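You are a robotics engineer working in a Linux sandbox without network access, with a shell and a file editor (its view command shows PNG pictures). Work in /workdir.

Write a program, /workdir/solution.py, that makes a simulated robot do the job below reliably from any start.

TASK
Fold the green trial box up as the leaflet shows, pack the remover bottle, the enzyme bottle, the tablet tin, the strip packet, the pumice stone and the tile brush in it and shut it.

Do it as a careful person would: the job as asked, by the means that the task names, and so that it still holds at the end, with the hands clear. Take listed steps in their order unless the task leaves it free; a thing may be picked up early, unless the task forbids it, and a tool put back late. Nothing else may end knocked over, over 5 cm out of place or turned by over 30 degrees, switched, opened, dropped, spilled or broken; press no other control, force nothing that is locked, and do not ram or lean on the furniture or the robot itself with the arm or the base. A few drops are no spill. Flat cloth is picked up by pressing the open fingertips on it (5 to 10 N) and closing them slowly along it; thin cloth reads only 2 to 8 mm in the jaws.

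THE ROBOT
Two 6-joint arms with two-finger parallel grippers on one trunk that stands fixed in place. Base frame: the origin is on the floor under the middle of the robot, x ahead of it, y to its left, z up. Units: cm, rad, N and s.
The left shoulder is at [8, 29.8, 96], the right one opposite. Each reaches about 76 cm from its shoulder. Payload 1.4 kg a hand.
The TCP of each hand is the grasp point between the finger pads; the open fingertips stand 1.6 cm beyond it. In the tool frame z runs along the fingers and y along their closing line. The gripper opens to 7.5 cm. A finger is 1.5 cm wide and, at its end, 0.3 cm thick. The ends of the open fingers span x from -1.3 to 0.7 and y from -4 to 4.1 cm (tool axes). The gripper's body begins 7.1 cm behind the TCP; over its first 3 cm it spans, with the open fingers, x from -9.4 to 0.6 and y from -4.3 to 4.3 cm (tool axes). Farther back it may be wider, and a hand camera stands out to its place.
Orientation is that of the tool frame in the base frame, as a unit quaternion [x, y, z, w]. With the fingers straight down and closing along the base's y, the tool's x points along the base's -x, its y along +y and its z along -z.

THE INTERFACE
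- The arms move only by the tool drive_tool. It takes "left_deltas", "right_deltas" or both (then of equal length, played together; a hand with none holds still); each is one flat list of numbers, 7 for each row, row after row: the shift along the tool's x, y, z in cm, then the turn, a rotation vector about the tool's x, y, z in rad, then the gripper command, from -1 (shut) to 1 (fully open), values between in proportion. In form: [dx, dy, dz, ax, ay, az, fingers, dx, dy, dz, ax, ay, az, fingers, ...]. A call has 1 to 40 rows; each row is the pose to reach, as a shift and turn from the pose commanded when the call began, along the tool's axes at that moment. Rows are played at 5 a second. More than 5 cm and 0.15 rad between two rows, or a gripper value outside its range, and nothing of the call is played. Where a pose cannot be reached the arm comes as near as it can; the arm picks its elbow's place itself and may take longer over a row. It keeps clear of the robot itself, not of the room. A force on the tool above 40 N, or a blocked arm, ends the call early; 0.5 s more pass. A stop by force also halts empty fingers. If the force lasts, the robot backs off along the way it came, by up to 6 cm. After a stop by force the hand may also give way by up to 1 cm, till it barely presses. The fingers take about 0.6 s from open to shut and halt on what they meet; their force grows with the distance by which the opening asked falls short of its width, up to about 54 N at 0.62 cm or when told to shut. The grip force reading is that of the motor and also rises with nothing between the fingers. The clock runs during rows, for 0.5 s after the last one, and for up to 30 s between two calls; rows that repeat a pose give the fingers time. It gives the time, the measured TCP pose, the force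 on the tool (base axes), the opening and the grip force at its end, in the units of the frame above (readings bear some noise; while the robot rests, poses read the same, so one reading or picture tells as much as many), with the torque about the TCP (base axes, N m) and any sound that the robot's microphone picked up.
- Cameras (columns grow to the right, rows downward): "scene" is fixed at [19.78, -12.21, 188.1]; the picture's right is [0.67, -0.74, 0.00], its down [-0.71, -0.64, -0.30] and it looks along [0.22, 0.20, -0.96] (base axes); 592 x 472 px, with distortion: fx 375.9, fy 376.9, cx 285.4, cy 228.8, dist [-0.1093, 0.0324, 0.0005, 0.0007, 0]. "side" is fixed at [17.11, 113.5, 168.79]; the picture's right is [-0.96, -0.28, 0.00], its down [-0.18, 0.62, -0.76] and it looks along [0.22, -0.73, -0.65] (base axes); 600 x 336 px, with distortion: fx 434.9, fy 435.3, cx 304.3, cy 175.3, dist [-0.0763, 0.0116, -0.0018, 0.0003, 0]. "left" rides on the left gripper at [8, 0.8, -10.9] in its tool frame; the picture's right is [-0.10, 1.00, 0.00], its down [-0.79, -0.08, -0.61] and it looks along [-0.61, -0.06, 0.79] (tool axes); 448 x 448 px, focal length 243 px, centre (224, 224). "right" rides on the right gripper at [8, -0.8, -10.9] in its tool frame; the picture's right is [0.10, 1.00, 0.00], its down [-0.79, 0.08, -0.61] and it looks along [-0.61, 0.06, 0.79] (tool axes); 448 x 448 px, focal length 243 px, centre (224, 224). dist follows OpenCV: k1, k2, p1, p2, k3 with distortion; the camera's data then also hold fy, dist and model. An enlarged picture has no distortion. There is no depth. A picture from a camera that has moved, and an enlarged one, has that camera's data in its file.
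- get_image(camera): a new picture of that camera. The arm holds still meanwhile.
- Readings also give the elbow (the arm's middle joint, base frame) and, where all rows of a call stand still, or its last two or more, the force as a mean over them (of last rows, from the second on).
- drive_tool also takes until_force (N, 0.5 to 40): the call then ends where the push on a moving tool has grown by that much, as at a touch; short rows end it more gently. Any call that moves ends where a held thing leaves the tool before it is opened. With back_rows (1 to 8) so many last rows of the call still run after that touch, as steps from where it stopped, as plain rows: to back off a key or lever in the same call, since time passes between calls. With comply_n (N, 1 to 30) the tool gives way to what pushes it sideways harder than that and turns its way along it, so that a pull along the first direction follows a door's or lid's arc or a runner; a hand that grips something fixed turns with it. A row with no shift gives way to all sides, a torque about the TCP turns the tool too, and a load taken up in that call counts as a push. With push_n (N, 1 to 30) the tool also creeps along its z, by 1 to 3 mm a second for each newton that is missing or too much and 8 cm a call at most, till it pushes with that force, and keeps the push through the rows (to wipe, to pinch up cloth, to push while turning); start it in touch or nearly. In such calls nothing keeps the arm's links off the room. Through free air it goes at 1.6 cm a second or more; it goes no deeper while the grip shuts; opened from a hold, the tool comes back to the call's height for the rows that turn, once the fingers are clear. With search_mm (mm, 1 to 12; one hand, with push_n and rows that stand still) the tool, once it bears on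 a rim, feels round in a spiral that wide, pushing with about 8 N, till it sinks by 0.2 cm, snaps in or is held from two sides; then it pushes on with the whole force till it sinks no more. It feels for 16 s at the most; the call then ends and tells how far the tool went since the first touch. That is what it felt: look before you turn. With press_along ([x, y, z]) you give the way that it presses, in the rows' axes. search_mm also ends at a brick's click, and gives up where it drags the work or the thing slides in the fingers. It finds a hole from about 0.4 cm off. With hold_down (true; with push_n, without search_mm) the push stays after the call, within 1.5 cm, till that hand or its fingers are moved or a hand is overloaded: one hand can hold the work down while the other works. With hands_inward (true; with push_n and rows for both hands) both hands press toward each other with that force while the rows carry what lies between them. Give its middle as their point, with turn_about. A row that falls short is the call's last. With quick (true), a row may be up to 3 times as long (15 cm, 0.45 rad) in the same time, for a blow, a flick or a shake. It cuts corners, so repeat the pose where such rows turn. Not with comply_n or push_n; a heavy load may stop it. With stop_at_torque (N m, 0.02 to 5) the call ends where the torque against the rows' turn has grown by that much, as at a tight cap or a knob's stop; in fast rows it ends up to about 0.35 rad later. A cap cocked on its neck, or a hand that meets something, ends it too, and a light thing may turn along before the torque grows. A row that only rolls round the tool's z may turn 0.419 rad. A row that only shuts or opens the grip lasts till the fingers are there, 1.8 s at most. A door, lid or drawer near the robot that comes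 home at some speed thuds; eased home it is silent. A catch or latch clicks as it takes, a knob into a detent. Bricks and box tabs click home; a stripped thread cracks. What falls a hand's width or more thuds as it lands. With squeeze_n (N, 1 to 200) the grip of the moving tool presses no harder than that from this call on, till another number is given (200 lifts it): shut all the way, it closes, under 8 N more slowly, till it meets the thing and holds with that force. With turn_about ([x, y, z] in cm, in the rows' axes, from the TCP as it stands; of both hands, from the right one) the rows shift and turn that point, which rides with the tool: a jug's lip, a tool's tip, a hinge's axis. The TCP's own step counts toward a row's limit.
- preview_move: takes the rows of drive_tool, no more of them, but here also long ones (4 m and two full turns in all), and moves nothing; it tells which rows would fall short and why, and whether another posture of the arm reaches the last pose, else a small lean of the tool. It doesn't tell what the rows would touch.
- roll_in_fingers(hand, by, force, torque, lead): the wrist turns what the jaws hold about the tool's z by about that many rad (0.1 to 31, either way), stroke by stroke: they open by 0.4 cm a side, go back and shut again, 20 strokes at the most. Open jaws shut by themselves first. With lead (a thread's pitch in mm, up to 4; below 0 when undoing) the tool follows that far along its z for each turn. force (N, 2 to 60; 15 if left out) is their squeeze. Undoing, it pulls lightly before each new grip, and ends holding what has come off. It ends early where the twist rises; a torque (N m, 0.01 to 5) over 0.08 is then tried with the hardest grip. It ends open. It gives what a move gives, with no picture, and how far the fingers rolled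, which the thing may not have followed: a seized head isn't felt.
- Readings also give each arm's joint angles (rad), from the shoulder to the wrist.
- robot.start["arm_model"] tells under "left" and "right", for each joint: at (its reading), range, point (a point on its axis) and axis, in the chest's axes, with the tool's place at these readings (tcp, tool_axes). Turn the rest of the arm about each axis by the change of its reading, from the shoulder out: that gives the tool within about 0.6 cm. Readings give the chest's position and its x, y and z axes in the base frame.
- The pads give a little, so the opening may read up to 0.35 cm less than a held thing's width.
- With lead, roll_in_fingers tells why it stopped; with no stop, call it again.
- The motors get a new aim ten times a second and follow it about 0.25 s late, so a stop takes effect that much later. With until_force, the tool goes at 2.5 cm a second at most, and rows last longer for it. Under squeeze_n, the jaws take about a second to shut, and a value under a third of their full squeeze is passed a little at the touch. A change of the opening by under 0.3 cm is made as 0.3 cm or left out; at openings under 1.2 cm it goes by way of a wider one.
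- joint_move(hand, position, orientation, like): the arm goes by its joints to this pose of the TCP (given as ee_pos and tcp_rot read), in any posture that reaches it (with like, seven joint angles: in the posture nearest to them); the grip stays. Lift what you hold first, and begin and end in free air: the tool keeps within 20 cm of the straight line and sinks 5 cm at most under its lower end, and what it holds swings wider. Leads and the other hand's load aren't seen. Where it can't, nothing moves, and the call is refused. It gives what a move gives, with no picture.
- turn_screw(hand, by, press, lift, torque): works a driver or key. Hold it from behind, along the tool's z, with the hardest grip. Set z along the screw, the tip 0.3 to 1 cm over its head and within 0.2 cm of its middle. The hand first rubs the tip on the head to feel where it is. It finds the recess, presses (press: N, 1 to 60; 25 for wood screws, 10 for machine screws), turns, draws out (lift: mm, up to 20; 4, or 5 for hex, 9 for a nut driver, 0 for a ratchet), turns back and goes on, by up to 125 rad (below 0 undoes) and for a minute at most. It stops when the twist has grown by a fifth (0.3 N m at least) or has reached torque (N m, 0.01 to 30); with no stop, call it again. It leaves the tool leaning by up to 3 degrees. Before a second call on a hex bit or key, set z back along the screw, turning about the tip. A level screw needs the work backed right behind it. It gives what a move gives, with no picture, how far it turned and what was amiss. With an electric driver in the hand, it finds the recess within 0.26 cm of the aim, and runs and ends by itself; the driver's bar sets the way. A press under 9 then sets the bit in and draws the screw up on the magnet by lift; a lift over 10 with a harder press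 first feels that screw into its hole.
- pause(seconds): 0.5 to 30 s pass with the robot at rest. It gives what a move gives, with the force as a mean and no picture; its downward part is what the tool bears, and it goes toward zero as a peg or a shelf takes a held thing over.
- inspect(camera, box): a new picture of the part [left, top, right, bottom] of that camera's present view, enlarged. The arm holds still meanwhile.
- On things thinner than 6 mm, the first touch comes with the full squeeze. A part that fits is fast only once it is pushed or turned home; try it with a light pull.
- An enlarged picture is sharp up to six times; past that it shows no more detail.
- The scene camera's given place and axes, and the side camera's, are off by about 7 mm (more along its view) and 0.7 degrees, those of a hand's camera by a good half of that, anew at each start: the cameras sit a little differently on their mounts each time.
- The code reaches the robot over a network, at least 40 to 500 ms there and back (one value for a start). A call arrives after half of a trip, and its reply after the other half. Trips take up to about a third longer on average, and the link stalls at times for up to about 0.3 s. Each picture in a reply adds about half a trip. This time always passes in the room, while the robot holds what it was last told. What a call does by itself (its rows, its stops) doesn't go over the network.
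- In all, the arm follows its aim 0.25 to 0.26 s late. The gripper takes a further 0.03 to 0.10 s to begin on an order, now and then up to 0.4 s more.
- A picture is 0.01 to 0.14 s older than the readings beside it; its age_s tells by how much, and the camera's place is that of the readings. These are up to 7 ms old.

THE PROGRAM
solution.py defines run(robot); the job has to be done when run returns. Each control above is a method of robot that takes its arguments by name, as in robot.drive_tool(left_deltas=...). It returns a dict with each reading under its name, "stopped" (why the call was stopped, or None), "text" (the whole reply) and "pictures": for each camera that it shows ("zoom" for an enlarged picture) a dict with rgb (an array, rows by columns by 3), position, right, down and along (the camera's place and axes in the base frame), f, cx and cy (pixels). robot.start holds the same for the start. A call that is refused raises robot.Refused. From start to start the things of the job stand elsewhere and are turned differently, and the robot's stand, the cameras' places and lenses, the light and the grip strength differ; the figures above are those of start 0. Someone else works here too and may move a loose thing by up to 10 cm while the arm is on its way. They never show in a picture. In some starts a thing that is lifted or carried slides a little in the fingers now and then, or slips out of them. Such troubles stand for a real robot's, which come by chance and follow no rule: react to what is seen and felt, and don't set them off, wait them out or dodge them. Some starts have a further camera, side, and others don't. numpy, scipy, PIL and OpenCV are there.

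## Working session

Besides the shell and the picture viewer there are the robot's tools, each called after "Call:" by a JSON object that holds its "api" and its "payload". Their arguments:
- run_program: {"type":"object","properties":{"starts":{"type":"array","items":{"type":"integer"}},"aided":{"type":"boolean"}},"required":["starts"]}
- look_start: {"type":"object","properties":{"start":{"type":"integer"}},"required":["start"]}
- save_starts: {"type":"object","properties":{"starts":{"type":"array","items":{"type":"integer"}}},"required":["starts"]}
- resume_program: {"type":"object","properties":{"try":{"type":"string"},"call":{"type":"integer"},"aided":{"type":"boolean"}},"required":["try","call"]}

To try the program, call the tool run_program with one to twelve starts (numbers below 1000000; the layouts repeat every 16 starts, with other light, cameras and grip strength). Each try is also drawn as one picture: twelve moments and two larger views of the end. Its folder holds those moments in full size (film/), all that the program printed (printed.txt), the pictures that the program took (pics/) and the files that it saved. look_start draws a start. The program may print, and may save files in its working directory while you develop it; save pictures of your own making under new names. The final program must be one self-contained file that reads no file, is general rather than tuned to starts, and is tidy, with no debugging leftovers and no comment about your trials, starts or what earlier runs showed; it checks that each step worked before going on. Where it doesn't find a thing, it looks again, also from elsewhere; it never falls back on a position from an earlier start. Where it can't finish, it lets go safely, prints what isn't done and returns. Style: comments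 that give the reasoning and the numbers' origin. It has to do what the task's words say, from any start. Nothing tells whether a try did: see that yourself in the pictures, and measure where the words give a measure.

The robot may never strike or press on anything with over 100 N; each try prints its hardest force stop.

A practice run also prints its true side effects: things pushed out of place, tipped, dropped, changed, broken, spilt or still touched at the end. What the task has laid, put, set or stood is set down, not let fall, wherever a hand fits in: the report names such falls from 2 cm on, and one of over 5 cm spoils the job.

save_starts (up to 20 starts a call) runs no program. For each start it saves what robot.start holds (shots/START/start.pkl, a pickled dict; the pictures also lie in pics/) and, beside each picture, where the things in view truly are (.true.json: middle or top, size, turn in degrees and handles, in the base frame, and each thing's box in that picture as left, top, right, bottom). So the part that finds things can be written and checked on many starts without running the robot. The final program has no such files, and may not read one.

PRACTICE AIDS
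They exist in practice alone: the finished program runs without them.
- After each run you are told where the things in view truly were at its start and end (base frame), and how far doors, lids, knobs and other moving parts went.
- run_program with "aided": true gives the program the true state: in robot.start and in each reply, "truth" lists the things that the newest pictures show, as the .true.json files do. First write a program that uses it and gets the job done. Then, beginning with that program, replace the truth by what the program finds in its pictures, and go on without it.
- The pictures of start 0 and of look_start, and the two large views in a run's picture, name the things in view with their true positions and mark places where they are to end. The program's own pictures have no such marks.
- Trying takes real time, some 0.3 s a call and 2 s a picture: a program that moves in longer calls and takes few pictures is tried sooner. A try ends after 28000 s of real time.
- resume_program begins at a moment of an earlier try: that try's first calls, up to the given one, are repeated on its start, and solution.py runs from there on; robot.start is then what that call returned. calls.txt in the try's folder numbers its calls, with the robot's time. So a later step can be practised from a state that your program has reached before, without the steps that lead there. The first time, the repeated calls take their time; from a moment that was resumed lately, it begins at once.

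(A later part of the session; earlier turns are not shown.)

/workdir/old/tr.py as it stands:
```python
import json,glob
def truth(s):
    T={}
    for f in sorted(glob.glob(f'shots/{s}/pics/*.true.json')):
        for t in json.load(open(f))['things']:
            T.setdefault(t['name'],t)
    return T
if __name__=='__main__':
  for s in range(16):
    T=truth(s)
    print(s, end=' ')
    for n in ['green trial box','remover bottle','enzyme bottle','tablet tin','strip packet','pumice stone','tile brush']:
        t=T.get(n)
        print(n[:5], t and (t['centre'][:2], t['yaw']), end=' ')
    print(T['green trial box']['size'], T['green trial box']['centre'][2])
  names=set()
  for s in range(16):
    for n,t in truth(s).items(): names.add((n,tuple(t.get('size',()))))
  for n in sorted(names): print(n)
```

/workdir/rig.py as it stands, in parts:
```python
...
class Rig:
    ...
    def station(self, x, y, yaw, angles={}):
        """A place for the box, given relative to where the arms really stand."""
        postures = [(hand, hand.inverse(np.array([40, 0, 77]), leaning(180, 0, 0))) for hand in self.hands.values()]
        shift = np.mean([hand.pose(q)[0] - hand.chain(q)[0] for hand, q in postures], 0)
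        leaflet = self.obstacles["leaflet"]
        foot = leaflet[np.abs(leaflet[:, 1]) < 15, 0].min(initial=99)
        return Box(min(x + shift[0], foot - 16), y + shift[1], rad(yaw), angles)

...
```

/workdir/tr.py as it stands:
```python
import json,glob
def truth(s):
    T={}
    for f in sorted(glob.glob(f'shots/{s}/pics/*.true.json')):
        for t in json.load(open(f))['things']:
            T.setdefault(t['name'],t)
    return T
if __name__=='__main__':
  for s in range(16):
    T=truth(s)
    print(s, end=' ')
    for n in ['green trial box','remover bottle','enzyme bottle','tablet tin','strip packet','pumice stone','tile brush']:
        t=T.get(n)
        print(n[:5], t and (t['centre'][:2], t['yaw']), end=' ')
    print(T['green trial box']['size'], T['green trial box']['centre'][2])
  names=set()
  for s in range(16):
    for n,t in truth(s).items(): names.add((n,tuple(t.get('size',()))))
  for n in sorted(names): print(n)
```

```bash
cd /workdir && cat fold.py
```

```text
from things import *

SIDES = {1: "far", -1: "near"}


def ramp(out, lean, slant, flip):
    """Tool orientation with one pad facing the box as a ramp; slant leans the hand along the edge, camera first."""
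    tilt = turn(np.cross(UP, out), rad(lean))
    return frame(tilt @ turn(out, -flip * rad(slant)) @ -UP, tilt @ out * flip)


def pad_side(R, out):
    """Which finger (the sign of the tool's y) lies toward out."""
    return np.sign(R[:, 1] @ out)


class Arc:
    """A fingertip's way round a crease: angles (degrees) count from out toward over; radii is a table of (angle, radius)."""

    def __init__(self, hinge, out, over, *radii):
        self.hinge, self.out, self.over, self.radii = hinge, out, over, np.array(radii).T

    def ray(self, angle):
        return np.cos(rad(angle)) * self.out + np.sin(rad(angle)) * self.over

    def at(self, angle, beyond=0.0):
        return self.hinge + (np.interp(angle, *self.radii) + beyond) * self.ray(angle)

    def angle(self, place):
        d = place - self.hinge
        return 90 + np.degrees(np.arctan2(-d @ self.out, d @ self.over))


def sweep(rig, finger, arc, goal, force, most, step=14):
    """Push a panel round its crease. Each aim lies just ahead of where the finger has really got to, and the push grows while it lags."""
    angle, more, stuck = arc.angle(finger.where()), 0.0, 0
    while angle < goal - 3 and stuck < 2:
        aim = min(angle + step, goal)
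        rig.move(finger.to(arc.at(aim), force(angle) + more * arc.ray(angle + 90)), rest=1)
        last, angle = angle, arc.angle(finger.where())
        log("    sweep %.0f more %.1f" % (angle, more), finger.where() - arc.at(angle), finger.hand.felt)
        stuck += more >= most and angle < last + 2
        more = np.clip(more + 2.5 * (0.7 - (angle - last) / (aim - last)), -2, most)
    return angle


def raised(box, *stages):
    """Points of the panels that stand off the table, now and at these further stages of folding."""
    points = np.vstack([Box(*box.p[:2], box.yaw, {**box.angles, **stage}).cloud() for stage in ({}, *stages)])
    return points[points[:, 2] > TABLE + 0.7]


def holders(rig, hand, box, spots, force, walls):
    """Ranked ways for this hand to press the box down at one of the spots."""
    def options():
        for azimuth, tilt, spin in product(range(0, 360, 45), (10, 22, 34, 46), (-100, -50, 0, 50, 100)):
            finger = Finger(hand, box, leaning(azimuth, tilt, spin))
            for u, v in spots:
                press = finger.to((u, v, 0.3), force)
                q = press.joints()
                give = 1 if q is None else np.abs(hand.push(q, press.force)[3:]).max()
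                if give < 0.18:
                    yield (tilt / 40) ** 2 + abs(spin) / 300 + 5 * give, (finger, np.array([u, v, 0.0]), force), [press]
    return Site([*rig.obstacles.values(), walls]).rank(options())


def hold(rig, finger, spot, force):
    rig.go(finger.to(spot + 5 * UP))
    rig.move(finger.to(spot + UP), finger.to(spot + 0.2 * UP, rows=3), finger.to(spot + 0.2 * UP, force, 4))
    rig.holder, finger.spot = finger, spot
    log("  hold", finger.hand.name, spot, finger.where() - spot, finger.hand.felt)
    if finger.hand.felt[2] < 0.4 * -force[2]:
        finger.hand.astray = True
        raise Trouble(f"the {finger.hand.name} hand doesn't bear on the box")


def let_go(rig):
    if rig.holder:
        finger, rig.holder = rig.holder, None
        place = finger.where()
        rig.move(finger.to(place, rows=3), finger.to(place + 6 * UP))


def with_holder(rig, what, hand, workers, spots, force, walls):
    """The best of these ways for one hand to work while the other holds the box down, which it then does."""
    if rig.holder and rig.holder.hand is hand.other and cdist([rig.holder.spot[:2]], spots).min() < 3:
        choice = pair(workers, [Choice(rig.holder, 0, 9, hand.other.body_now())])
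        if choice.margin > 0:
            return chosen(choice, what)[0]
    let_go(rig)
    worker, holder = chosen(pair(workers, holders(rig, hand.other, rig.box, spots, force, walls)), what)
    hold(rig, *holder)
    return worker


def approach(rig, waypoint):
    """Go to the start of a step, and take a last look from there."""
    rig.go(waypoint)
    check_place(rig)


def touch_down(rig, finger, place):
    """Set a fingertip on the table, which tells its true level. The joints' friction makes it land up to 1 cm off: then it hops once."""
    for _ in range(2):
        rig.move(finger.to(place + UP), finger.to(place - 0.2 * UP, rows=4), finger.to(place - 0.2 * UP, -3 * UP, 2))
        miss = finger.where() - place
        log("  down", miss, "level", round(finger.level, 2))
        finger.level += np.clip(miss[2], -1, 1)
        if np.linalg.norm(miss[:2]) < 0.4:
            break
        finger.trim = finger.trim - miss * (U + V)
        rig.move(finger.to(place + 2 * UP))
    finger.trim = np.zeros(3)


def pry(rig, finger, arc, radius, angle, push, lift):
    """Lift a flat panel by the friction of a pad against its cut edge, and let it down again; returns the angle reached."""
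    edge, out = arc.hinge + radius * arc.out, arc.out
    top, low = (arc.hinge + radius * arc.ray(a) for a in (angle, 0.4 * angle))
    for _ in range(3):
        touch_down(rig, finger, edge + 0.9 * out)
        rig.move(finger.to(edge, -0.3 * push * out - 2 * UP, 3), finger.to(edge, -push * out - 2 * UP, 3), finger.to(edge, -push * out, 3),
                 finger.to(low, -push * out + lift * UP, 8), finger.to(top, -0.55 * push * out + 0.35 * lift * UP, 8))
        got = finger.where()
        reached, shortened = arc.angle(got), radius - np.linalg.norm((got - arc.hinge) * (np.abs(out) + UP))
        log("  pried", round(reached), round(shortened, 2), finger.hand.felt)
        peek("pried")
        if shortened < 0.14 * radius and reached > 0.7 * angle:
            rig.move(finger.to(low, -0.3 * push * out, 5), finger.to(low, rows=2), finger.to(low + 1.2 * out))
            return reached
        rig.move(finger.to(got + UP, rows=3), finger.to(edge + out + (got[2] + 1) * UP))
        push, lift = 1.1 * push, 1.1 * lift
    raise Trouble("the card's edge slips off the finger")


def side_arc(hinge, out):
    return Arc(hinge, out, UP, (0, 4.95), (22, 4.75), (55, 4.6), (80, 4.1), (140, 4.2))


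def side_workers(rig, hand, box, s):
    out = s * U

    def options():
        for v, slant, flip, lean in product((7, 3.5, 0, -3.5, -7), (0, 15, 30, 42), (1, -1), (18, 12)):
            finger, arc = Finger(hand, box, ramp(out, lean, slant, flip), 7.5), side_arc(10.15 * out + v * V, out)
            landing = finger.to(arc.at(0, 1.2))
            if landing.joints() is not None and landing.place[0] > rig.edge + 1:
                yield hand.hardness(landing.joints()) / 3 + (18 - lean) / 6, (finger, arc), \
                    [landing, finger.to(arc.at(0, 0.2), -12 * out), *(finger.to(arc.at(a), push * arc.ray(a + 90)) for a, push in ((60, 4.5), (100, 4.5), (148, 12)))]
    return Site(rig.obstacles.values(), [raised(box)]).rank(options())


def plan_side(rig, box, s):
    name, best = SIDES[s], NO_CHOICE
    walls = raised(box, {name: 60}, {name: 100}, {name: 135})
    for hand in rig.hands.values():
        workers = side_workers(rig, hand, box, s)
        if workers:
            spots = [(-s * u, -hand.side * v) for u in (2, 6) for v in (6, 2, -2)]
            best = max(best, pair(workers, holders(rig, hand.other, box, spots, 7 * s * U - 20 * UP, walls),
                                  lambda worker, holder: abs(worker[1].hinge[1] - holder[1][1]) / 6), key=lambda c: c.score)
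    return best


def fold_side(rig, s):
    name, out = SIDES[s], s * U
    (finger, arc), holder = chosen(plan_side(rig, rig.box, s), f"raise the {name} side")
    log("side", finger.hand.name, arc.hinge, finger.R[:, 0], finger.R[:, 2])
    hold(rig, *holder)
    angle = rig.box.angles.get(name, 0)
    if angle < 45:
        approach(rig, finger.to(arc.at(0, 1) + 4 * UP))
        angle = min(0.55 * (pry(rig, finger, arc, 5.15, 38, 12, 4.5) - 9), 20)
        peek("rest")
        under = max(angle - 11, 1.5)
        rig.move(finger.to(arc.at(under, 1.2), rows=4), finger.to(arc.at(under), rows=4), finger.to(arc.at(under), -6 * out, 3),
                 *(finger.to(arc.at(under + a), -push * out + 2 * UP, 3) for a, push in ((8, 7), (18, 7), (30, 5))))
    else:
        approach(rig, finger.to(arc.at(angle - 22, 2) + 4 * UP))
        rig.move(finger.to(arc.at(angle - 22, 2)), finger.to(arc.at(angle - 5), 3 * arc.ray(angle + 90), 4))
    log("  engaged", round(arc.angle(finger.where())), finger.where() - arc.hinge, finger.hand.felt)
    if arc.angle(finger.where()) > angle + 50:
        raise Trouble(f"the finger missed the {name} side")
    if sweep(rig, finger, arc, 132, lambda a: 4 * arc.ray(a + 90) - np.interp(a, (30, 60), (3, 0)) * arc.ray(a), 5) > 120:
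        for push in (12, 15, 18):
            rig.move(finger.to(arc.at(148), push * arc.ray(238), 5))
            log("  overbent", push, round(arc.angle(finger.where())), finger.where() - arc.at(148), finger.hand.felt)
            if arc.angle(finger.where()) > 145:
                break
        if arc.angle(finger.where()) < 168:
            rig.pause(10)
        peek("overbent", name)
    rig.move(*(finger.to(arc.at(a), rows=2) for a in np.arange(min(arc.angle(finger.where()) - 10, 135), 60, -15)), finger.to(arc.hinge + 3 * out + 8 * UP))
    rig.box.angles.update({name: 90, ear_name(s, 1): -25, ear_name(s, -1): -25})
    let_go(rig)


def plan_carry(rig, box, target):
    def options():
        for hand, s, v, slant, flip in product(rig.hands.values(), SIDES, (-3, 0, 3, 6), (0, 20), (1, -1)):
            R, grip = ramp(s * U, 0, slant, flip), np.array([10.15 * s, v, 3.4])
            here, there = Finger(hand, box, R, 4.0, (0, 0, 0)), Finger(hand, target, R, 4.0, (0, 0, 0))
            if box.angles.get(SIDES[s], 0) > 70:
                yield abs(v - 5) / 6 + slant / 50, (here, there, grip, s), [here.to(grip + 0.5 * s * U), here.to(grip + 5 * UP), there.to(grip), there.to(grip + 5 * UP)]
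    return Site(rig.obstacles.values()).choose(options())


def carry_box(rig, target):
    """Slide the blank to another place by one of its raised sides."""
    box = rig.box
    here, there, grip, s = chosen(plan_carry(rig, box, target), "move the blank")
    free = grip + 0.3 * s * U
    rig.park(here.hand.other)
    approach(rig, here.to(free + 5 * UP))
    rig.move(here.to(free), here.to(grip, width=0, rows=5), rest=3)
    log("  gripped", here.hand.name, grip, here.hand.width)
    if here.hand.width < 0.08:
        raise Trouble("the fingers missed the side")
    rig.move(there.to(grip + 0.2 * UP, width=0), there.to(grip, width=0), speed=5)
    box.place(*target.p[:2], target.yaw)
    rig.move(there.to(free, rows=4), there.to(free + 5 * UP))


def overhang(R, side, direction):
    """How far a fingertip stands out from its pad's end in a level direction, and how much farther the finger does for each cm above."""
    edges = np.array([(x, side * y, -1) for x in (-1, 0) for y in (0, 0.27)]) @ R.T
    corners = np.array([(x, side * y, 0) for x in (-0.75, 0.75) for y in (0, 0.3)]) @ R.T
    return (corners @ direction).max(), max(0, (edges @ direction / np.maximum(edges[:, 2], 0.1)).max())


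def ear_name(s, e):
    return SIDES[s] + (" back ear" if e > 0 else " front ear")


def fold_ear(rig, s, e):
    box, out, name, hand = rig.box, s * U, ear_name(s, e), rig.left if e > 0 else rig.right
    hinge = np.array([s * (10.15 + 1.8 / np.tan(rad(box.angles[SIDES[s]]))), 8.8 * e, 1.8])
    arc, start = Arc(hinge, e * V, -out, (0, 4.2), (60, 4.2), (100, 3.8)), box.angles.get(name, 0) - 25

    def reach(finger, angle):
        tip, slope = overhang(finger.R, pad_side(finger.R, out), arc.ray(angle + 90))
        return tip + 3.2 * slope, slope

    def place(finger, angle):
        return arc.at(angle) - reach(finger, angle)[0] * arc.ray(angle + 90)

    def options():
        for lean, slant, flip, twist in product((0, 8), (0, 15, 30), (1, -1), (-20, 0, 20)):
            R = turn(UP, rad(twist)) @ ramp(out, lean, slant, flip)
            finger = Finger(hand, box, R, 7.5, (-0.1, 3.75 * pad_side(R, out), TIP))
            cost = sum(reach(finger, a)[0] for a in (0, 0, 0, 25, 50, 100, 155)) / 2 + 15 * max(reach(finger, a)[1] for a in (15, 40))
            yield cost, finger, [finger.to(place(finger, start) + 4.5 * UP), *(finger.to(place(finger, a)) for a in (start, 45, 100, 155))]
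    walls = raised(box, {name: 90})
    finger = with_holder(rig, f"fold the {name}", hand, Site(rig.obstacles.values(), [walls]).rank(options()), [(0, -14 * e), (-4, -14 * e)], -12 * UP, walls)
    log("ear", name, finger.R[:, 0], finger.R[:, 2], [round(reach(finger, a)[1], 2) for a in (0, 15, 40)])
    approach(rig, finger.to(place(finger, start) + 4.5 * UP))
    rig.move(finger.to(place(finger, start), rows=7), rest=1)
    if finger.where()[2] > 3:
        raise Trouble(f"the finger has landed on the {name}")
    box.angles[name] = 40
    rig.move(*(finger.to(place(finger, a), arc.ray(a + 90)) for a in np.linspace(start + 20, 155, 11)), rest=12)
    log("  at", finger.where() - place(finger, 155), hand.felt)
    peek("held", name)
    reached = min(arc.angle(finger.where()), 150)
    rig.move(*(finger.to(place(finger, a)) for a in np.linspace(reached - 15, reached / 2, 4)), finger.to(place(finger, reached / 2 - 5) + 5.5 * UP))
    box.angles[name] = 0.56 * reached


def nudge_side(rig, s):
    """Folding its ears leaves a side leaning out, where the crease's friction keeps it: push it upright till the ears meet the floor."""
    box, out, hand = rig.box, s * U, rig.right

    def options():
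        for v, lean, slant, flip in product((-6, -3, 0, 3, 6), (5, -8, -20), (0, 15, 30), (1, -1)):
            R = ramp(out, lean, slant, flip)
            finger, place = Finger(hand, box, R, 5.0, (0, 2.5 * pad_side(R, out), TIP)), (10.3 + 0.03 * max(-lean, 0)) * out + v * V + 3.4 * UP
            yield slant / 30 + abs(lean - 5) / 20, (finger, place), [finger.to(place + 2.8 * out + 4 * UP), finger.to(place + 2.8 * out), finger.to(place, -3 * out)]
    finger, place = with_holder(rig, f"right the {SIDES[s]} side", hand, Site(rig.obstacles.values(), [raised(box)]).rank(options()), [(0, 4)], -16 * UP, raised(box))
    approach(rig, finger.to(place + 2.8 * out + 4 * UP))
    rig.move(finger.to(place + 2.8 * out), finger.to(place, -3 * out, 5), rest=4)
    log("  nudged", finger.where() - place)
    peek("nudged", SIDES[s])
    rig.move(finger.to(place + 2.5 * out, rows=4), finger.to(place + 2.5 * out + 4 * UP))
    box.angles[SIDES[s]] = 88


def raise_front(rig):
    """Pry the blank's front end off the table, slide a pad under it as a ramp, and lift it upright."""
    box, hand = rig.box, rig.right

    def options():
        for u, slant, flip, lean in product((0, -2.5, 2.5), (0, 15, 30), (1, -1), (45, 38)):
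            steep, flat = (Finger(hand, box, ramp(-V, a, slant, flip), 7.5) for a in (18, lean))
            arc = Arc(np.array([u, -9.15, 0]), -V, UP, (0, 7.4))
            edge = arc.at(0, 3.74)
            q = steep.to(edge).joints()
            if q is not None:
                yield hand.hardness(q) / 3 + (45 - lean) / 7 + slant / 30, (steep, flat, arc, edge), \
                    [steep.to(edge - 1.3 * V), steep.to(edge, 8 * V), flat.to(edge - V), *(flat.to(arc.at(a)) for a in (0, 45, 95))]
    steep, flat, arc, edge = with_holder(rig, "raise the front", hand, Site(rig.obstacles.values(), [raised(box)]).rank(options()),
                                         [(u, 4) for u in (-3, 0, 3)], -4 * V - 18 * UP, raised(box, {"front": 45}, {"front": 90}))
    log("front", edge, flat.R[:, 0], flat.R[:, 2])
    approach(rig, steep.to(edge - V + 4 * UP))
    if box.angles.get("front", 0) < 12:
        pry(rig, steep, arc, 11.14, 31, 8, 2)
        peek("rest")
    flat.level = steep.level
    rig.move(flat.to(edge - 1.2 * V + UP), flat.to(edge - V, -3 * UP, 4))
    flat.level += np.clip(flat.where()[2], -1, 1)
    rig.move(flat.to(edge + 0.1 * UP, rows=3), flat.to(arc.at(0) + 0.3 * UP, 3.6 * V + 1.6 * UP, 8))
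    log("  under", flat.where() - arc.at(0), hand.felt)
    if flat.where()[1] < edge[1] + 1.5:
        raise Trouble("the finger didn't get under the front")
    rig.move(*(flat.to(arc.at(a), 3 * arc.ray(a + 90)) for a in range(15, 88, 12)), rest=14)
    log("  up", flat.where() - arc.at(87))
    peek("held", "front")
    rig.move(*(flat.to(arc.at(a)) for a in (75, 60, 45)), flat.to(arc.at(35, 5)))
    box.angles["front"] = 52


def roll_over(rig):
    box, hand = rig.box, rig.right
    arc, start = Arc(-9.15 * V, -V, UP, (0, 9.7)), min(box.angles["front"], 65) - 18
    course = [(*arc.at(a)[1:], 3, 20, (a - 50) / 20 * arc.ray(a + 90)) for a in (start, 65, 90)]
    course += [(-7.6, 9.3, 5, 15, (0, 2.5, -2)), (-6.2, 8.2, 6, 8, (0, 1, -4)), (-5.5, 6.8, 5.6, 4, (0, 0, -5)), (-5.3, 5.4, 5, 0, (0, -1, -6)),
               (-5.4, 4.0, 4.3, 0, (0, -1, -6)), (-5.6, 2.5, 3.9, 0, (0, 0, -6)), (-5.7, 1.1, 3.8, -3, (0, 0, -4)), (-7.0, 1.2, 2.9, -10, (0, 0, -2)),
               (-8.4, 1.2, 1.25, -15, (0, 0, 0))]

    def options():
        for u, slant, flip in product((0, -2), (0, 12, 24), (1, -1)):
            finger = Finger(hand, box, ramp(-V, 0, slant, flip))

            def to(v, z, width, lean, force=(0, 0, 0), rows=3, u=u, finger=finger, slant=slant, flip=flip):
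                return finger.to((u, v, z), force, rows, ramp(-V, lean, slant, flip), width, (-0.1, pad_side(finger.R, V) * width / 2, TIP))
            yield abs(u) / 4 + slant / 24, to, [to(*c) for c in course[1::2]]
    to = with_holder(rig, "roll the inner wall over", hand, Site(rig.obstacles.values()).rank(options()), [(u, v) for u in (-3, 0, 3) for v in (4, 7.5)],
                     -16 * UP, raised(box, {"front": 90}, {"front": 90, "top": 90}))
    approach(rig, to(*arc.at(start, 3)[1:], 3, 20))
    rig.clicks, tips = 0, Finger(hand, box, np.eye(3), 0.0, (0, 0, TIP))
    rig.move(*(to(*c) for c in course), rest=4)
    log("  shut", tips.where(), hand.width, hand.felt, rig.clicks)
    peek("shut", "front", "top", "inner")
    rig.move(to(-8.4, 1.0, 1.25, -15, -16 * UP), to(-8.4, 1.0, 1.6, -15, -12 * UP), rest=3)
    log("  drag", tips.where(), hand.width, hand.felt, rig.clicks)
    rig.move(to(-8.3, 1.0, 1.95, -15, -5 * UP), to(-8.0, 1.2, 2.8, -12), rest=3)
    rig.move(to(-7.4, 1.4, 2.8, 0), to(-7.4, 7.2, 2.8, 0), to(-8.55, 7.2, 0, 0), to(-8.55, 6.0, 0, 0))
    v = -17.1 - tips.where()[1]
    rig.move(to(v, 5.6, 0, 0, -16 * UP, 5), rest=4)
    log("  pressed", tips.where(), hand.felt, rig.clicks)
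    rig.move(to(v, 5.6, 0, 0), to(v, 9, 0, 0))
    box.angles.update(front=90, top=86, inner=94)
```

```bash
cd /workdir && cat lid.py && cat pack.py
```

```text
from fold import *

WALL_GRIP = np.array([0, -8.8, 2.2])


def front_grips(hand, box):
    """Ways to take the box by its double front wall: (cost, finger, place)."""
    for u, slant, flip in product((0, -4, 4), (0, 15, 30, -15), (1, -1)):
        finger = Finger(hand, box, ramp(-V, 0, slant, flip), 0.0, (0, 0, TIP))
        finger.spot = WALL_GRIP + u * U
        yield abs(u) / 8 + abs(slant) / 40, finger, finger.spot


def moved(finger, box, force=(0, 0, 0), rows=1):
    """The waypoint that puts the box there, for a finger that grips its front wall."""
    turned, shift = panel_poses(box.angles)["base"]
    return Finger(finger.hand, box, turned @ finger.R, 0.0, finger.point).to(turned @ finger.spot + shift - CARD / 2 * UP, force, rows)


def take_wall(rig, finger, place):
    rig.park(finger.hand.other)
    approach(rig, finger.to(place + 7 * UP, width=4.5))
    rig.move(finger.to(place, width=4.5), finger.to(place, rows=5), rest=4, squeeze_n=35)
    log("  wall", finger.hand.name, finger.where() - place, finger.hand.width)
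    rig.holder, finger.spot = finger, place
    if not 0.6 < finger.hand.width < 1.3:
        raise Trouble("the fingers missed the front wall")
    follow_grip(rig)


def follow_grip(rig):
    """The box goes where the hand that grips its wall goes."""
    finger = rig.holder
    p, R = finger.hand.now()
    along, (turned, shift) = R @ finger.R.T @ U, panel_poses(rig.box.angles)["base"]
    yaw = np.arctan2(along[1], along[0])
    rig.box.place(*(p + R @ finger.point - turn(UP, yaw) @ (turned @ finger.spot + shift))[:2], yaw)


def leave_wall(rig):
    finger, rig.holder = rig.holder, None
    rig.move(finger.to(finger.spot, rows=3), finger.to(finger.spot, width=3.5, rows=3), finger.to(finger.spot + 7 * UP, width=3.5), squeeze_n=200)


def shift_box(rig, target, later=()):
    """The right hand puts the box there by its front wall and keeps it so; its grip is to serve for the later places too."""
    def options():
        for cost, finger, place in front_grips(rig.right, rig.box):
            yield cost, (finger, place), [finger.to(place + 7 * UP), *(moved(finger, b, -10 * UP) for b in (rig.box, target, *later))]
    if not rig.holder:
        take_wall(rig, *chosen(Site(rig.obstacles.values()).choose(options()), "take the front wall"))
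    if apart(rig.box, target) > 2 or rig.box.angles.get("base", 0) != target.angles.get("base", 0):
        rig.park(rig.left)
        rig.move(moved(rig.holder, rig.box, UP, 3), moved(rig.holder, target, UP), moved(rig.holder, target, -10 * UP, 4), speed=6)
        rig.box.angles["base"] = target.angles.get("base", 0)
        follow_grip(rig)


def tip_tray(rig):
    """Tip the tray up about the back crease while the lid stays on the table."""
    box = rig.box

    def tipped(finger, place, angle):
        hinge = np.array([place[0], 9.15, 0.1])
        return finger.to(hinge, -min(angle, 60) / 10 * UP, 1, turn(U, -rad(angle)) @ finger.R, point=finger.point + finger.R.T @ (hinge - place))

    def options():
        for hand, top in product(rig.hands.values(), (85, 78, 70, 60)):
            for cost, finger, place in front_grips(hand, box):
                yield cost + (85 - top) / 6, (finger, place, top), [finger.to(place + 7 * UP), *(tipped(finger, place, a) for a in (0, top / 2, top))]
    let_go(rig)
    finger, place, top = chosen(Site(rig.obstacles.values()).choose(options()), "tip the tray")
    log("tip", finger.hand.name, place, top)
    take_wall(rig, finger, place)
    rig.move(*(tipped(finger, place, a) for a in np.linspace(0, top, 26)), rest=15)
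    peek("tipped", "back")
    rig.move(*(tipped(finger, place, a) for a in np.linspace(top, 0, 20)), finger.to(place))
    follow_grip(rig)
    box.angles["back"] = 0.33 * top
    leave_wall(rig)


def pinching(hand, box, name, point, R, angles, width, rows):
    """The waypoint of a fingertip at a point of the flat blank, once it is folded to these angles."""
    turned, shift = panel_poses(angles)[name]
    return Finger(hand, box, turned @ R, width, (0, 0, TIP)).to(turned @ point + shift, rows=rows)


def pinch(rig, hand, open_, shut):
    rig.move(open_, shut, rest=3)
    log("  pinched", hand.width, hand.felt)
    if hand.width < 0.08:
        raise Trouble("the fingers missed the card")


def fold_wing(rig, s):
    box, hand, name = rig.box, rig.left, SIDES[s] + " wing"

    def options():
        for splay, lift in product((0, 15), (0, 15)):
            along = -V * np.cos(rad(splay)) - s * U * np.sin(rad(splay))

            def to(wing, width=0.0, draw=0.0, rows=1, R=frame(along, np.cross(along, -s * U)), lift=lift):
                angles = {**box.angles, name: wing, "back": box.angles["back"] + lift * np.clip((wing - 85) / 60, 0, 1)}
                return pinching(hand, box, name, [13.0 * s, 27.9, 0] - draw * R[:, 2], R, angles, width, rows)
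            yield splay / 30 + lift / 40, to, [to(start, 4.5, 5), to(start), to(75), to(148), to(85, 2, 5)]
    observe(rig, "back")
    start = box.angles.get(name, 0)
    to = chosen(Site(rig.obstacles.values(), other=rig.right.body_now()).choose(options()), f"fold the {name}")
    rig.go(to(start, 4.5, 5))
    pinch(rig, hand, to(start, 4.5), to(start, rows=4))
    rig.move(*(to(a) for a in np.linspace(start, 148, 16)), rest=15)
    peek("held", name)
    rig.move(*(to(a) for a in np.linspace(140, 85, 7)), to(85, 2.2, rows=3), to(85, 2.2, 6))
    box.angles[name] = 84


def fold_flap(rig):
    box, hand = rig.box, rig.left

    def options():
        for u, slant, flip, low in product((0, -4, 4), (0, 20, 40), (1, -1), (45, 32)):
            def to(flap, back, width=0.0, draw=0.0, rows=1, u=u, R=frame(-V * np.cos(rad(slant)) + U * np.sin(rad(slant)), UP * flip)):
                return pinching(hand, box, "flap", [u, 33.6, 0] - draw * R[:, 2], R, {**box.angles, "flap": flap, "back": back}, width, rows)
            yield slant / 80 + (50 - low) / 30 + abs(u) / 10, (to, low), \
                [to(start, rest, 4.5, 6), to(start, rest), to(60, (rest + low) / 2), to(125, low), to(72, rest, 3, 6)]
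    observe(rig, "back")
    start, rest = box.angles.get("flap", 0), box.angles["back"]
    to, low = chosen(Site(rig.obstacles.values(), other=rig.right.body_now()).choose(options()), "fold the flap")
    rig.go(to(start, rest, 4.5, 6))
    pinch(rig, hand, to(start, rest, 4.5), to(start, rest, rows=4))
    rig.move(*(to(*angles) for angles in np.linspace((start, rest), (125, low), 20)), rest=15)
    peek("held", "flap")
    rig.move(*(to(*angles) for angles in np.linspace((118, low), (72, rest), 7)), to(72, rest, 3, rows=3), to(72, rest, 3, 6))
    box.angles["flap"] = 69


def outside(name, v, off=0.0, **angles):
    """A point on the outer face of the back wall, lid or flap."""
    turned, shift = panel_poses({"back": 90, **angles})[name]
    return turned @ [0, v, -CARD / 2 - off] + shift


def miss(waypoint, box):
    p, R = waypoint.hand.now()
    return box.R.T @ (p + R @ waypoint.point - waypoint.place)


def shut_lid(rig):
    box, left, right = rig.box, rig.left, rig.right
    now = box.angles["back"], box.angles.get("lid", 0)
    course = [(45, 5, 29, 0.5), (60, 15, 28, 1), (72, 28, 26, 1.5), (81, 42, 24, 2), (87, 52, 23, 2.5), (90, 58, 22.5, 3)]
    course = [c for c in course[:-1] if c[0] + c[1] > sum(now) + 8] + course[-1:]
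    course.insert(0, (*now, course[0][2] + 0.5, 0))
    stop, rest = np.array([0, 9.6, 4.3]), np.array([0, -8.0, 6.1])

    def pushers():
        for lean, slant, flip in product((60, 50), (0, 15, 30), (1, -1)):
            finger = Finger(left, box, ramp(V, lean, slant, flip), 0.0, (-0.1, 0, TIP))

            def to(back, lid, v, force, off=0.0, draw=0.0, finger=finger):
                normal = panel_poses({"back": back, "lid": lid})["lid"][0] @ UP
                return finger.to(outside("lid", v + draw, 0.3 + off, back=back, lid=lid), force * normal, 4)
            yield slant / 30 + (60 - lean) / 20, (finger, to), [to(*course[0], 2.5, 6), to(*course[0], 2.5), *(to(*c) for c in course), finger.to(stop, -6 * V)]

    def jaws():
        for slant, flip in product((0, 15, 30), (1, -1)):
            def to(lid, flap, force=(0, 0, 0), shift=(0, 0, 0), lean=None, width=None, rows=3, slant=slant, flip=flip):
                upper, lower = outside("lid", 31.74 - 2.7, lid=lid), outside("flap", 31.74 + 2.8, lid=lid, flap=flap)
                _, dv, dz = upper - lower
                width = width or np.hypot(dv, dz)
                R = ramp(-V, np.degrees(np.arctan2(dz, dv)) if lean is None else lean, slant, flip)
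                return Finger(right, box, R, width, (-0.1, pad_side(R, V) * width / 2, TIP)).to(upper + shift, force, rows)
            yield slant / 30, to, [to(50, 70, lean=20, width=7.5), to(64, 70), to(66, 112, 5 * V), to(80, 110, 5 * V), to(90, 90, -8 * UP, lean=10, width=7.5)]
    site = Site(rig.obstacles.values())
    (back, push), vee = chosen(site.choose(pushers()), "lift the lid"), chosen(site.choose(jaws()), "tuck the flap in")
    front = Finger(right, box, frame((0, np.sin(rad(48)), -np.cos(rad(48))), U), 6.0, (-0.1, 0, TIP))
    rig.park(left)
    approach(rig, front.to(rest + 4 * UP))
    rig.move(front.to(rest + 0.5 * UP), front.to(rest, -10 * UP, 5))
    rig.holder, front.spot = front, rest
    rig.go(push(*course[0], 2.5, 6))
    rig.move(push(*course[0], 2.5), *(push(*c) for c in course))
    log("  down", left.felt, back.where() - outside("lid", 22.5, 0.3, lid=58))
    rig.move(front.to(rest, rows=3), front.to(rest - 6 * V + 1.5 * UP))
    box.angles.update(back=90, lid=58)
    rig.holder, back.spot = back, back.where()
    peek("shut", "back", "lid", "flap")
    rig.go(vee(46, 70, lean=20, width=7.5))
    rig.move(vee(63, 70, -1.5 * UP, lean=20, width=7.5, rows=8))
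    rig.move(back.to(back.where() + (0, 2, 1)), back.to((0, 11.5, 8)), back.to(stop + 1.5 * V), back.to(stop, -2 * V, 4))
    log("  backed", back.where() - stop, miss(vee(63, 70, lean=20, width=7.5), box))
    peek("shut", "back", "lid", "flap")
    rig.move(vee(64, 60, -1.5 * UP), *(vee(64, f, (f - 60) / 52 * 3 * V - 1.5 * UP) for f in (80, 96, 112)), back.to(stop, -2 * V, 3), back.to(stop, -4 * V, 9))
    trim = np.zeros(3)
    for _ in range(3):
        error = miss(vee(64, 112, shift=(back.where() - stop) * V), box) * (V + UP)
        log("  folded", error, back.where() - stop, right.felt, left.felt)
        peek("shut", "back", "lid", "flap")
        if np.abs(error).max() < 0.35:
            break
        trim -= error
        rig.move(vee(64, 112, 3 * V - 1.5 * UP, trim))
    rig.move(vee(79, 112, 3 * V - 2.5 * UP, trim, rows=8))
    log("  entered", miss(vee(79, 112), box), right.felt)
    peek("shut", "back", "lid", "flap")
    rig.move(vee(80, 75, -3 * UP, rows=5), vee(80, 90, -3 * UP, lean=12, width=7.5, rows=8), back.to(stop, -2 * V, 5))
    log("  free", miss(vee(80, 90, lean=12, width=7.5), box), right.felt)
    rig.move(vee(90, 90, -5 * UP, lean=12, width=7.5, rows=10), rest=10)
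    log("  pressed", miss(vee(90, 90, lean=12, width=7.5), box), right.felt)
    peek("shut", "back", "lid", "flap")
    rig.holder = None
    rig.move(vee(90, 90, lean=12, width=7.5), vee(90, 90, shift=6 * UP, lean=12, width=7.5, rows=8), back.to(stop, rows=2), back.to(stop + 3 * V + 2 * UP))
    box.angles.update(back=90, lid=90, flap=90)
    rig.park(left)
from lid import *

GRIP_HEIGHT = 0.7


class Grasp:
    """A way to take a thing by its long sides and to set it down elsewhere. Taken with a lean, it rolls square to the pads."""

    def __init__(self, hand, kind, source, target, slant, flip, lean, offset):
        self.hand, self.width, self.lean = hand, kind.size[1], lean
        self.square, R = ramp(V, 0, slant, flip), ramp(V, lean, slant, flip)
        point = lowest(self.square, 0) * [1, 0, 1] if slant else (-0.1, 0, TIP)
        self.taker, self.putter = Finger(hand, source, R, 0.0, point), Finger(hand, target, self.square, 0.0, point)
        self.spot = np.array([offset, 0, self.height(0.6)])

    def height(self, play):
        return max(GRIP_HEIGHT, 0.35 + np.sin(rad(abs(self.lean))) * (self.width + play + 0.6) / 2)

    def take(self, above=0.0, play=None, rows=1):
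        width = 0.0 if play is None else min(self.width + play, 7.5)
        return self.taker.to((self.spot[0], 0, self.height(play or 0.6) + above), rows=rows, width=width)

    def put(self, above=0.0, play=None, force=(0, 0, 0), rows=1):
        return self.putter.to(self.spot + above * UP, force, rows, width=0.0 if play is None else self.width + play)


def turned(place, angle):
    other = copy(place)
    other.yaw, other.R = place.yaw + angle, place.R @ turn(UP, angle)
    return other


def in_box(rig, item):
    return np.abs(rig.box.local(item.p)[:2]).max() < 9.2


def others(rig, kind):
    return [cloud for name, cloud in rig.obstacles.items() if name != kind.name]


def plan_item(rig, kind, item, target):
    is_round, play = kind.solids is TIN, 1.2 if in_box(rig, item) else 2.4

    def options():
        for hand, yaw, slant, flip, way, lean, offset in product(rig.hands.values(), np.radians(range(0, 180, 20)) if is_round else [0], (0, 15, -15, 30, 42),
                                                                 (1, -1), (0, np.pi), (0, 10, -10, 20, -20), (0,) if is_round else (0, 1.5, -1.5)):
            g = Grasp(hand, kind, turned(item, yaw), turned(target, way), slant, flip, lean, offset)
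            swing = abs(wrap(g.putter.frame.yaw - g.taker.frame.yaw))
            yield abs(slant) / 30 + (lean / 12) ** 2 + abs(offset) / 2 + swing / 15, (g, play), [g.take(0, play), g.take(), g.take(6, play), g.put(0, 0.6), g.put(8, 0.6)]
    return Site([cloud for cloud in others(rig, kind) if np.abs(rig.box.local(cloud.mean(0))[:2]).max() > 9.2], [raised(rig.box)]).choose(options())


def shove(rig, kind, target):
    """Slide a thing that can't be taken where it lies to a better place, with the shut fingertips."""
    item = rig.items[kind.name]
    around, points = others(rig, kind) + [rig.box.cloud()], block(kind.size) @ item.R.T
    free, ways = Cloud(*around), [(length, turn(UP, rad(a)) @ U) for length in (5, 9) for a in range(0, 360, 30)]
    for length, way in sorted(ways, key=lambda w: w[0] + abs(np.linalg.norm(item.p + w[0] * w[1] - [12, np.sign(item.p[1]) * 28, TABLE]) - 32)):
        there = Frame(*(item.p + length * way)[:2], item.yaw)
        if there.p[0] < rig.edge + 4 or min(free.gap(item.p + t * way + points, 0) for t in (length / 2, length)) < 1.5 or plan_item(rig, kind, there, target).margin < 0.8:
            continue
        ahead = np.abs(points @ cross(UP, way)) < 1.2
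        start = item.p - TABLE * UP + ((points[ahead] @ way).min() - 1.2) * way + 0.8 * UP

        def options():
            for hand, azimuth, tilt, spin in product(rig.hands.values(), range(0, 360, 30), (10, 25, 37, 48), range(-180, 180, 30)):
                finger = Finger(hand, Frame(), leaning(azimuth, tilt, spin))
                path = [finger.to(start + 5 * UP), finger.to(start), finger.to(start + (length + 1) * way), finger.to(start + length * way + 5 * UP)]
                yield tilt / 20, path, path
        choice = Site(around, [rig.obstacles[kind.name]]).choose(options())
        if choice.margin > -0.3:
            path = chosen(choice, f"slide the {kind.name}")
            rig.go(path[0])
            rig.move(*path[1:], speed=6)
            return note_item(rig, kind, there)


def look_at_item(rig, view, kind):
    """Find a thing again near where it was, in a hand's view from above; if it isn't there, its place is forgotten."""
    item, box = rig.items.pop(kind.name), rig.box
    del rig.obstacles[kind.name]
    for plate in box.plates():
        normal = cross(plate[1] - plate[0], plate[2] - plate[1])
        if (box.local(view.p) - plate[0]) @ normal * ((box.local(item.p + UP) - plate[0]) @ normal) < 0:
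            view.hide([plate @ box.R.T + box.p])
    inside = item.p[2] > TABLE + 0.1 or in_box(rig, item)
    for reach, most, least in ((2, 20, 0.5 if inside else 0.7), (12, 180, 0.68)):
        score, found = spot_item(view, kind, item, reach, most, on_card=inside)
        log("  item", kind.name, round(score, 2), item.local(found.p)[:2], round(np.degrees(wrap(found.yaw - item.yaw))))
        peek("item", view, kind, found)
        if score > least:
            note_item(rig, kind, found)
            return True
    return False


def pick_up(rig, kind, target):
    """Plan, go above the thing and look; plan anew if it lies elsewhere by then."""
    for _ in range(5):
        if kind.name not in rig.items:
            for hand in rig.hands.values():
                rig.park(hand)
            find_items(rig, [kind])
        item = rig.items[kind.name]
        choice = plan_item(rig, kind, item, target)
        if choice.margin < -0.5 and not in_box(rig, item):
            shove(rig, kind, target)
            item = rig.items[kind.name]
            choice = plan_item(rig, kind, item, target)
        g, play = chosen(choice, f"take the {kind.name}")
        log("grasp", g.hand.name, g.taker.R[:, 2], g.spot)
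        rig.park(g.hand.other)
        rig.go(g.take(7 if in_box(rig, item) else 5, play))
        if not look_at_item(rig, rig.look(g.hand.name), kind):
            continue
        found = rig.items[kind.name]
        if np.linalg.norm(found.p - item.p) > 2 or abs(wrap(found.yaw - item.yaw)) > 0.3:
            continue
        g.taker.frame = turned(found, g.taker.frame.yaw - item.yaw)
        rig.move(g.take(2.2, play))
        g.taker.trim = (g.spot - g.taker.where()) * (U + V)
        rig.move(g.take(0, play), g.take(0, 0.6, 3), g.take(rows=2), rest=5, squeeze_n=25)
        log("  took", g.hand.width, g.taker.where() - g.spot, g.taker.trim)
        if abs(g.hand.width - g.width) < 0.7:
            return g
        rig.move(g.take(0, play, 3), g.take(7, play), squeeze_n=200)
    raise Trouble(f"the {kind.name} can't be taken")


def set_down(rig, g):
    rig.move(g.put(3))
    g.putter.trim = (g.spot - g.putter.where()) * (U + V)
    rig.move(g.put(1.2), g.put(-0.2, None, -2 * UP, 4), rest=3)
    log("  set", g.hand.width, g.putter.where() - g.spot, g.putter.trim, g.hand.felt)
    g.hand.load = None
    rig.move(g.put(0, 0.6, rows=3), g.put(0, 0.6, rows=2), g.put(8, 0.6), squeeze_n=200)


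def transfer(rig, kind, target):
    """Take a thing to the place that target() gives, and see where it has come to lie."""
    g = pick_up(rig, kind, target())
    hand, source, way = g.hand, rig.items[kind.name], g.putter.frame.yaw - target().yaw
    held = np.r_[g.taker.where()[0], g.spot[1:]]
    hand.load = (block(kind.size) - held) @ g.square + g.taker.point
    del rig.obstacles[kind.name]
    try:
        rig.move(g.take(7 if in_box(rig, source) else 5))
        g.spot = held
        rig.go(g.put(7 if in_box(rig, target()) else 5))
        if in_box(rig, target()):
            observe(rig)
        g.putter.frame = turned(target(), way)
        if abs(hand.width - g.width) > 0.8:
            raise Trouble(f"the {kind.name} has slipped")
        set_down(rig, g)
    except Trouble:
        p, R = hand.now()
        along = R @ g.square.T @ U
        note_item(rig, kind, Frame(*p[:2], np.arctan2(along[1], along[0])))
        if hand.load is not None and abs(hand.width - g.width) < 0.8 and "left the tool" not in str(rig.reply["stopped"]):
            del rig.obstacles[kind.name]
            g.putter.frame = g.taker.frame
            try:
                rig.go(g.put(7))
                set_down(rig, g)
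            finally:
                note_item(rig, kind, source)
        raise
    note_item(rig, kind, g.putter.frame)
    look_at_item(rig, rig.look(hand.name), kind)


def packing_place(box, kind):
    place = Frame(*box.at(*kind.spot, 0)[:2], box.yaw + np.arctan2(-kind.across[0], kind.across[1]))
    place.p[2] += CARD
    return place


def packed(rig, kind, play):
    """Whether a thing lies within play (cm) of its place, and clear of where the wings and the flap come down."""
    item = rig.items.get(kind.name)
    if item is None:
        return False
    u, v, _ = rig.box.local(np.vstack(kind.solids) @ item.R.T + item.p).T
    return np.linalg.norm(rig.box.local(item.p)[:2] - kind.spot) < play and np.abs(u).max() < 9.35 and v.min() > -7.75


def work_zone(box, stations):
    """Points that the blank passes over on its way to these stations, and that the hands need round it there."""
    flat = np.vstack(list(PANEL_CLOUDS.values()))[::2]
    room = np.vstack([block((42, 24, 0))[::2], block((14, 8, 0))[::2] - 23 * V])
    places = [Frame(*(box.p + t * (s.p - box.p))[:2], box.yaw + t * wrap(s.yaw - box.yaw)) for s in stations for t in np.linspace(0, 1, 7)]
    return np.vstack([flat @ place.R.T + place.p for place in places] + [room @ s.R.T + s.p for s in stations])


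def put_aside(rig, kind, zone):
    """Take a thing to the nearest vacant place outside the zone from which it is easily taken again."""
    if kind.name not in rig.items:
        return find_items(rig, [kind])
    item, around = rig.items[kind.name], Cloud(*(cloud * [1, 1, 0] for cloud in others(rig, kind)))
    places = [Frame(x, y, item.yaw + yaw) for x in np.arange(max(min(item.p[0], rig.box.p[0] - 8), 26), 62, 3) for y in range(-57, 58, 3) for yaw in (0, np.pi / 2)]
    for place in sorted(places, key=lambda place: np.linalg.norm(place.p - item.p) + abs(place.yaw - item.yaw)):
        points = block((*kind.size[:2], 0))[::2] @ place.R.T + place.p
        if zone.gap(points, 0) > 3.5 and around.gap(points * [1, 1, 0], 0) > 3.5 and plan_item(rig, kind, place, place).score > -0.3:
            log("aside", kind.name, item.p[:2], place.p[:2])
            return transfer(rig, kind, lambda: place)
    raise Trouble(f"there is no room to put the {kind.name} aside")
```

```bash
cd /workdir && cat dry.py && cat lg.sh && cat ed.py && sed -i 's/foot - 16)/foot - 15)/' rig.py && (python3 dry.py 6 > /tmp/d6.txt 2>&1 & python3 dry.py 10 > /tmp/d10.txt 2>&1; wait; grep -E "PLAN|first|FAIL|EXC|Trouble|order" /tmp/d6.txt | head -24; echo; grep -E "PLAN|first|FAIL|EXC|Trouble|order" /tmp/d10.txt | head -24)
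```

```text
"""dry run of the job against a robot that is always where it is told to be: dry.py START [all]"""
import os,sys,pickle,time,glob; N=int(sys.argv[1]); os.chdir('/workdir'); sys.path.insert(0,'/workdir')
from tr import truth; T=truth(N)
os.makedirs(f'/tmp/dry/{N}',exist_ok=True); os.chdir(f'/tmp/dry/{N}')
import devh; from devh import *
import calib,things,pack as packm
S=pickle.load(open(f'/workdir/shots/{N}/start.pkl','rb'))
class Fake:
    start=S; Refused=KeyError
    def reply(s,**k): return {**{a:b for a,b in S.items() if a not in('arm_model','pictures')},'pictures':{}}
    drive_tool=pause=joint_move=reply
    def get_image(s,camera,**k): return {'pictures':{camera:S['pictures'][camera]}}
    inspect=get_image
Rig.read=lambda s,r: None
play0=Rig.play
def p(s,*a,**k):
    play0(s,*a,**k); f=sys._getframe(); names={}
    while f: names[f.f_code.co_name]=f; f=f.f_back
    least=0.88 if 'take_wall' in names else 0.2
    for n in('pick_up','transfer'):
        if n in names and 'g' in names[n].f_locals: least=names[n].f_locals['g'].width
    if 'roll_over' in names: s.clicks=2
    for h in s.hands.values(): h.felt=-h.force[:3]
    for h in s.hands.values():
        h.q=h.goal+h.way*h.backlash; h.width=max(h.opening,least); b=h.body_now(); g=mutual_gap(b,h.other.body_now())
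        if h in a[0] and (b.slack<0 or g<1): say('DRY tight',h.name,round(b.slack,1),round(g,1),list(names)[1:4])
Rig.play=p
import __main__
def stub(f,g): f.__code__=g.__code__; f.__defaults__=g.__defaults__; f.__globals__['M']=__main__
def cal(rig,hand):
    for f in sorted(glob.glob(f'/workdir/runs/*_start{N}/st_cal.pkl')): hand.set_error(pickle.load(open(f,'rb'))['hands'][hand.name]['error'])
def items(rig,kinds):
    t=T['green trial box']; rig.first=Frame(*rig.box.p[:2],rig.box.yaw),Frame(*t['centre'][:2],rad(t['yaw']))
    for k in kinds: note_item(rig,k,mine(rig,T[k.name]))
stub(calib.observe,lambda rig,*free:0); stub(calib.survey,lambda rig,hand:M.cal(rig,hand)); stub(things.find_items,lambda rig,kinds:M.items(rig,kinds))
stub(packm.look_at_item,lambda rig,view,kind:True); devh.save=lambda rig:None
t=time.time(); guard(lambda r:play(Rig(Proxy(r))))(Fake())
L=open('log.txt').read().splitlines()
if len(sys.argv)>2: print('\n'.join(l[:200] for l in L if not l.startswith(('  ','STEP'))))
else:
    print(N,' '.join((l.split()[-3][:5]+':' if float(l.split()[-1])<1 or float(l.split()[-2])<-4 else '')+('%s/%s'%tuple(l.split()[-2:]) if float(l.split()[-1])<1 or float(l.split()[-2])<-4 else '.') for l in L if l.startswith('PLAN')),'%.0fs'%(time.time()-t))
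    print(''.join('    '+l[:170]+'\n' for l in L if l.startswith(('EXC','DRY','FAIL','TROU','aside','first','   travel'))),end='')
#!/bin/bash
# lg.sh RUN_START [from-pattern] [to-pattern] : compact log
sed -n "/${2:-== stage 1}/,/${3:-^took}/p" /workdir/runs/${1%_*}_start${1#*_}/log.txt | grep -v "^order\|^Trouble while" | sed 's/np.float64//g; s/np.float32//g; s/array//g; s/  */ /g; s/\[ /[/g; s/(the readings are from after the stop)//; s/; the commanded pose is now the measured one//' | cut -c1-${W:-170}
def sub(f,*pairs):
    s=open(f).read()
    for a,b in pairs:
        assert s.count(a)==1,(f,a,s.count(a))
        s=s.replace(a,b)
    open(f,'w').write(s)
def between(f,a,b,new):
    s=open(f).read(); i=s.index(a); j=s.index(b,i) if b else len(s)
    open(f,'w').write(s[:i]+new+s[j:])
    first 1 second at [38.    1.86] 3 work [38.    1.86]

    first 1 second at [38.    0.35] 3 work [38.    0.35]
```

```bash
cd /workdir && cat /tmp/d6.txt /tmp/d10.txt; (python3 dry.py 4 > /tmp/d4.txt 2>&1 & python3 dry.py 11 > /tmp/d11.txt 2>&1; wait; cat /tmp/d4.txt /tmp/d11.txt)
```

```text
6 . . side:-4.6/1.4 . side:-23.8/-0.8 ear:-4.5/0.6 ear:-5.0/1.5 ear:-7.7/-0.2 . side:-4.0/0.7 side:-2.7/0.9 . over:-2.4/0.9 . . . . . bottl:-2.2/0.9 . . . . . . . 23s
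    first 1 second at [38.    1.86] 3 work [38.    1.86]
    aside tablet tin [ 47.92 -22.56] [ 56. -27.]
    aside pumice stone [37.03 37.46] [38. 45.]
    DRY tight right -1.5 7.2 ['move', 'touch_down', 'pry']
    DRY tight right -0.8 7.4 ['move', 'pry', 'fold_side']
10 . . side:-7.3/0.2 . side:-22.0/-0.6 ear:-4.5/0.6 ear:-5.0/1.6 ear:-8.6/-0.2 . side:-3.6/0.6 . . over:-2.4/0.9 . . . . . bottl:-9.4/-0.2 . . . . . . . 23s
    first 1 second at [38.    0.35] 3 work [38.    0.35]
    aside enzyme bottle [ 29.61 -32.18] [ 30.61 -39.  ]
    aside tile brush [49.76 33.89] [48.61 39.  ]
    DRY tight right -1.3 7.1 ['move', 'touch_down', 'pry']
    DRY tight right -0.2 7.4 ['move', 'pry', 'fold_side']
    DRY tight right -0.2 52.7 ['move', 'pick_up', 'transfer']
4 . . . side:-4.2/1.9 . side:-9.0/1.2 . . . . . side:-2.6/0.8 . . . . . . . . . . . . . . . 49s
    first 1 second at [39.96 -1.02] 3 work [38.46 -1.02]
    aside remover bottle [ 25.22 -17.17] [ 26. -36.]
    aside enzyme bottle [ 34.67 -29.35] [ 41. -36.]
    aside tablet tin [ 45.41 -24.42] [ 56. -24.]
11 . . side:-4.7/1.6 . . . . . . side:-3.2/0.6 . . over:-2.5/0.6 . . . . . . . . . . . . . 56s
    first -1 second at [38.2   1.25] 3 work [38.2   1.25]
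    aside remover bottle [ 36.4 -21.1] [ 36.4 -36. ]
    aside tablet tin [ 64.6  -20.74] [ 56.55 -42.  ]
```

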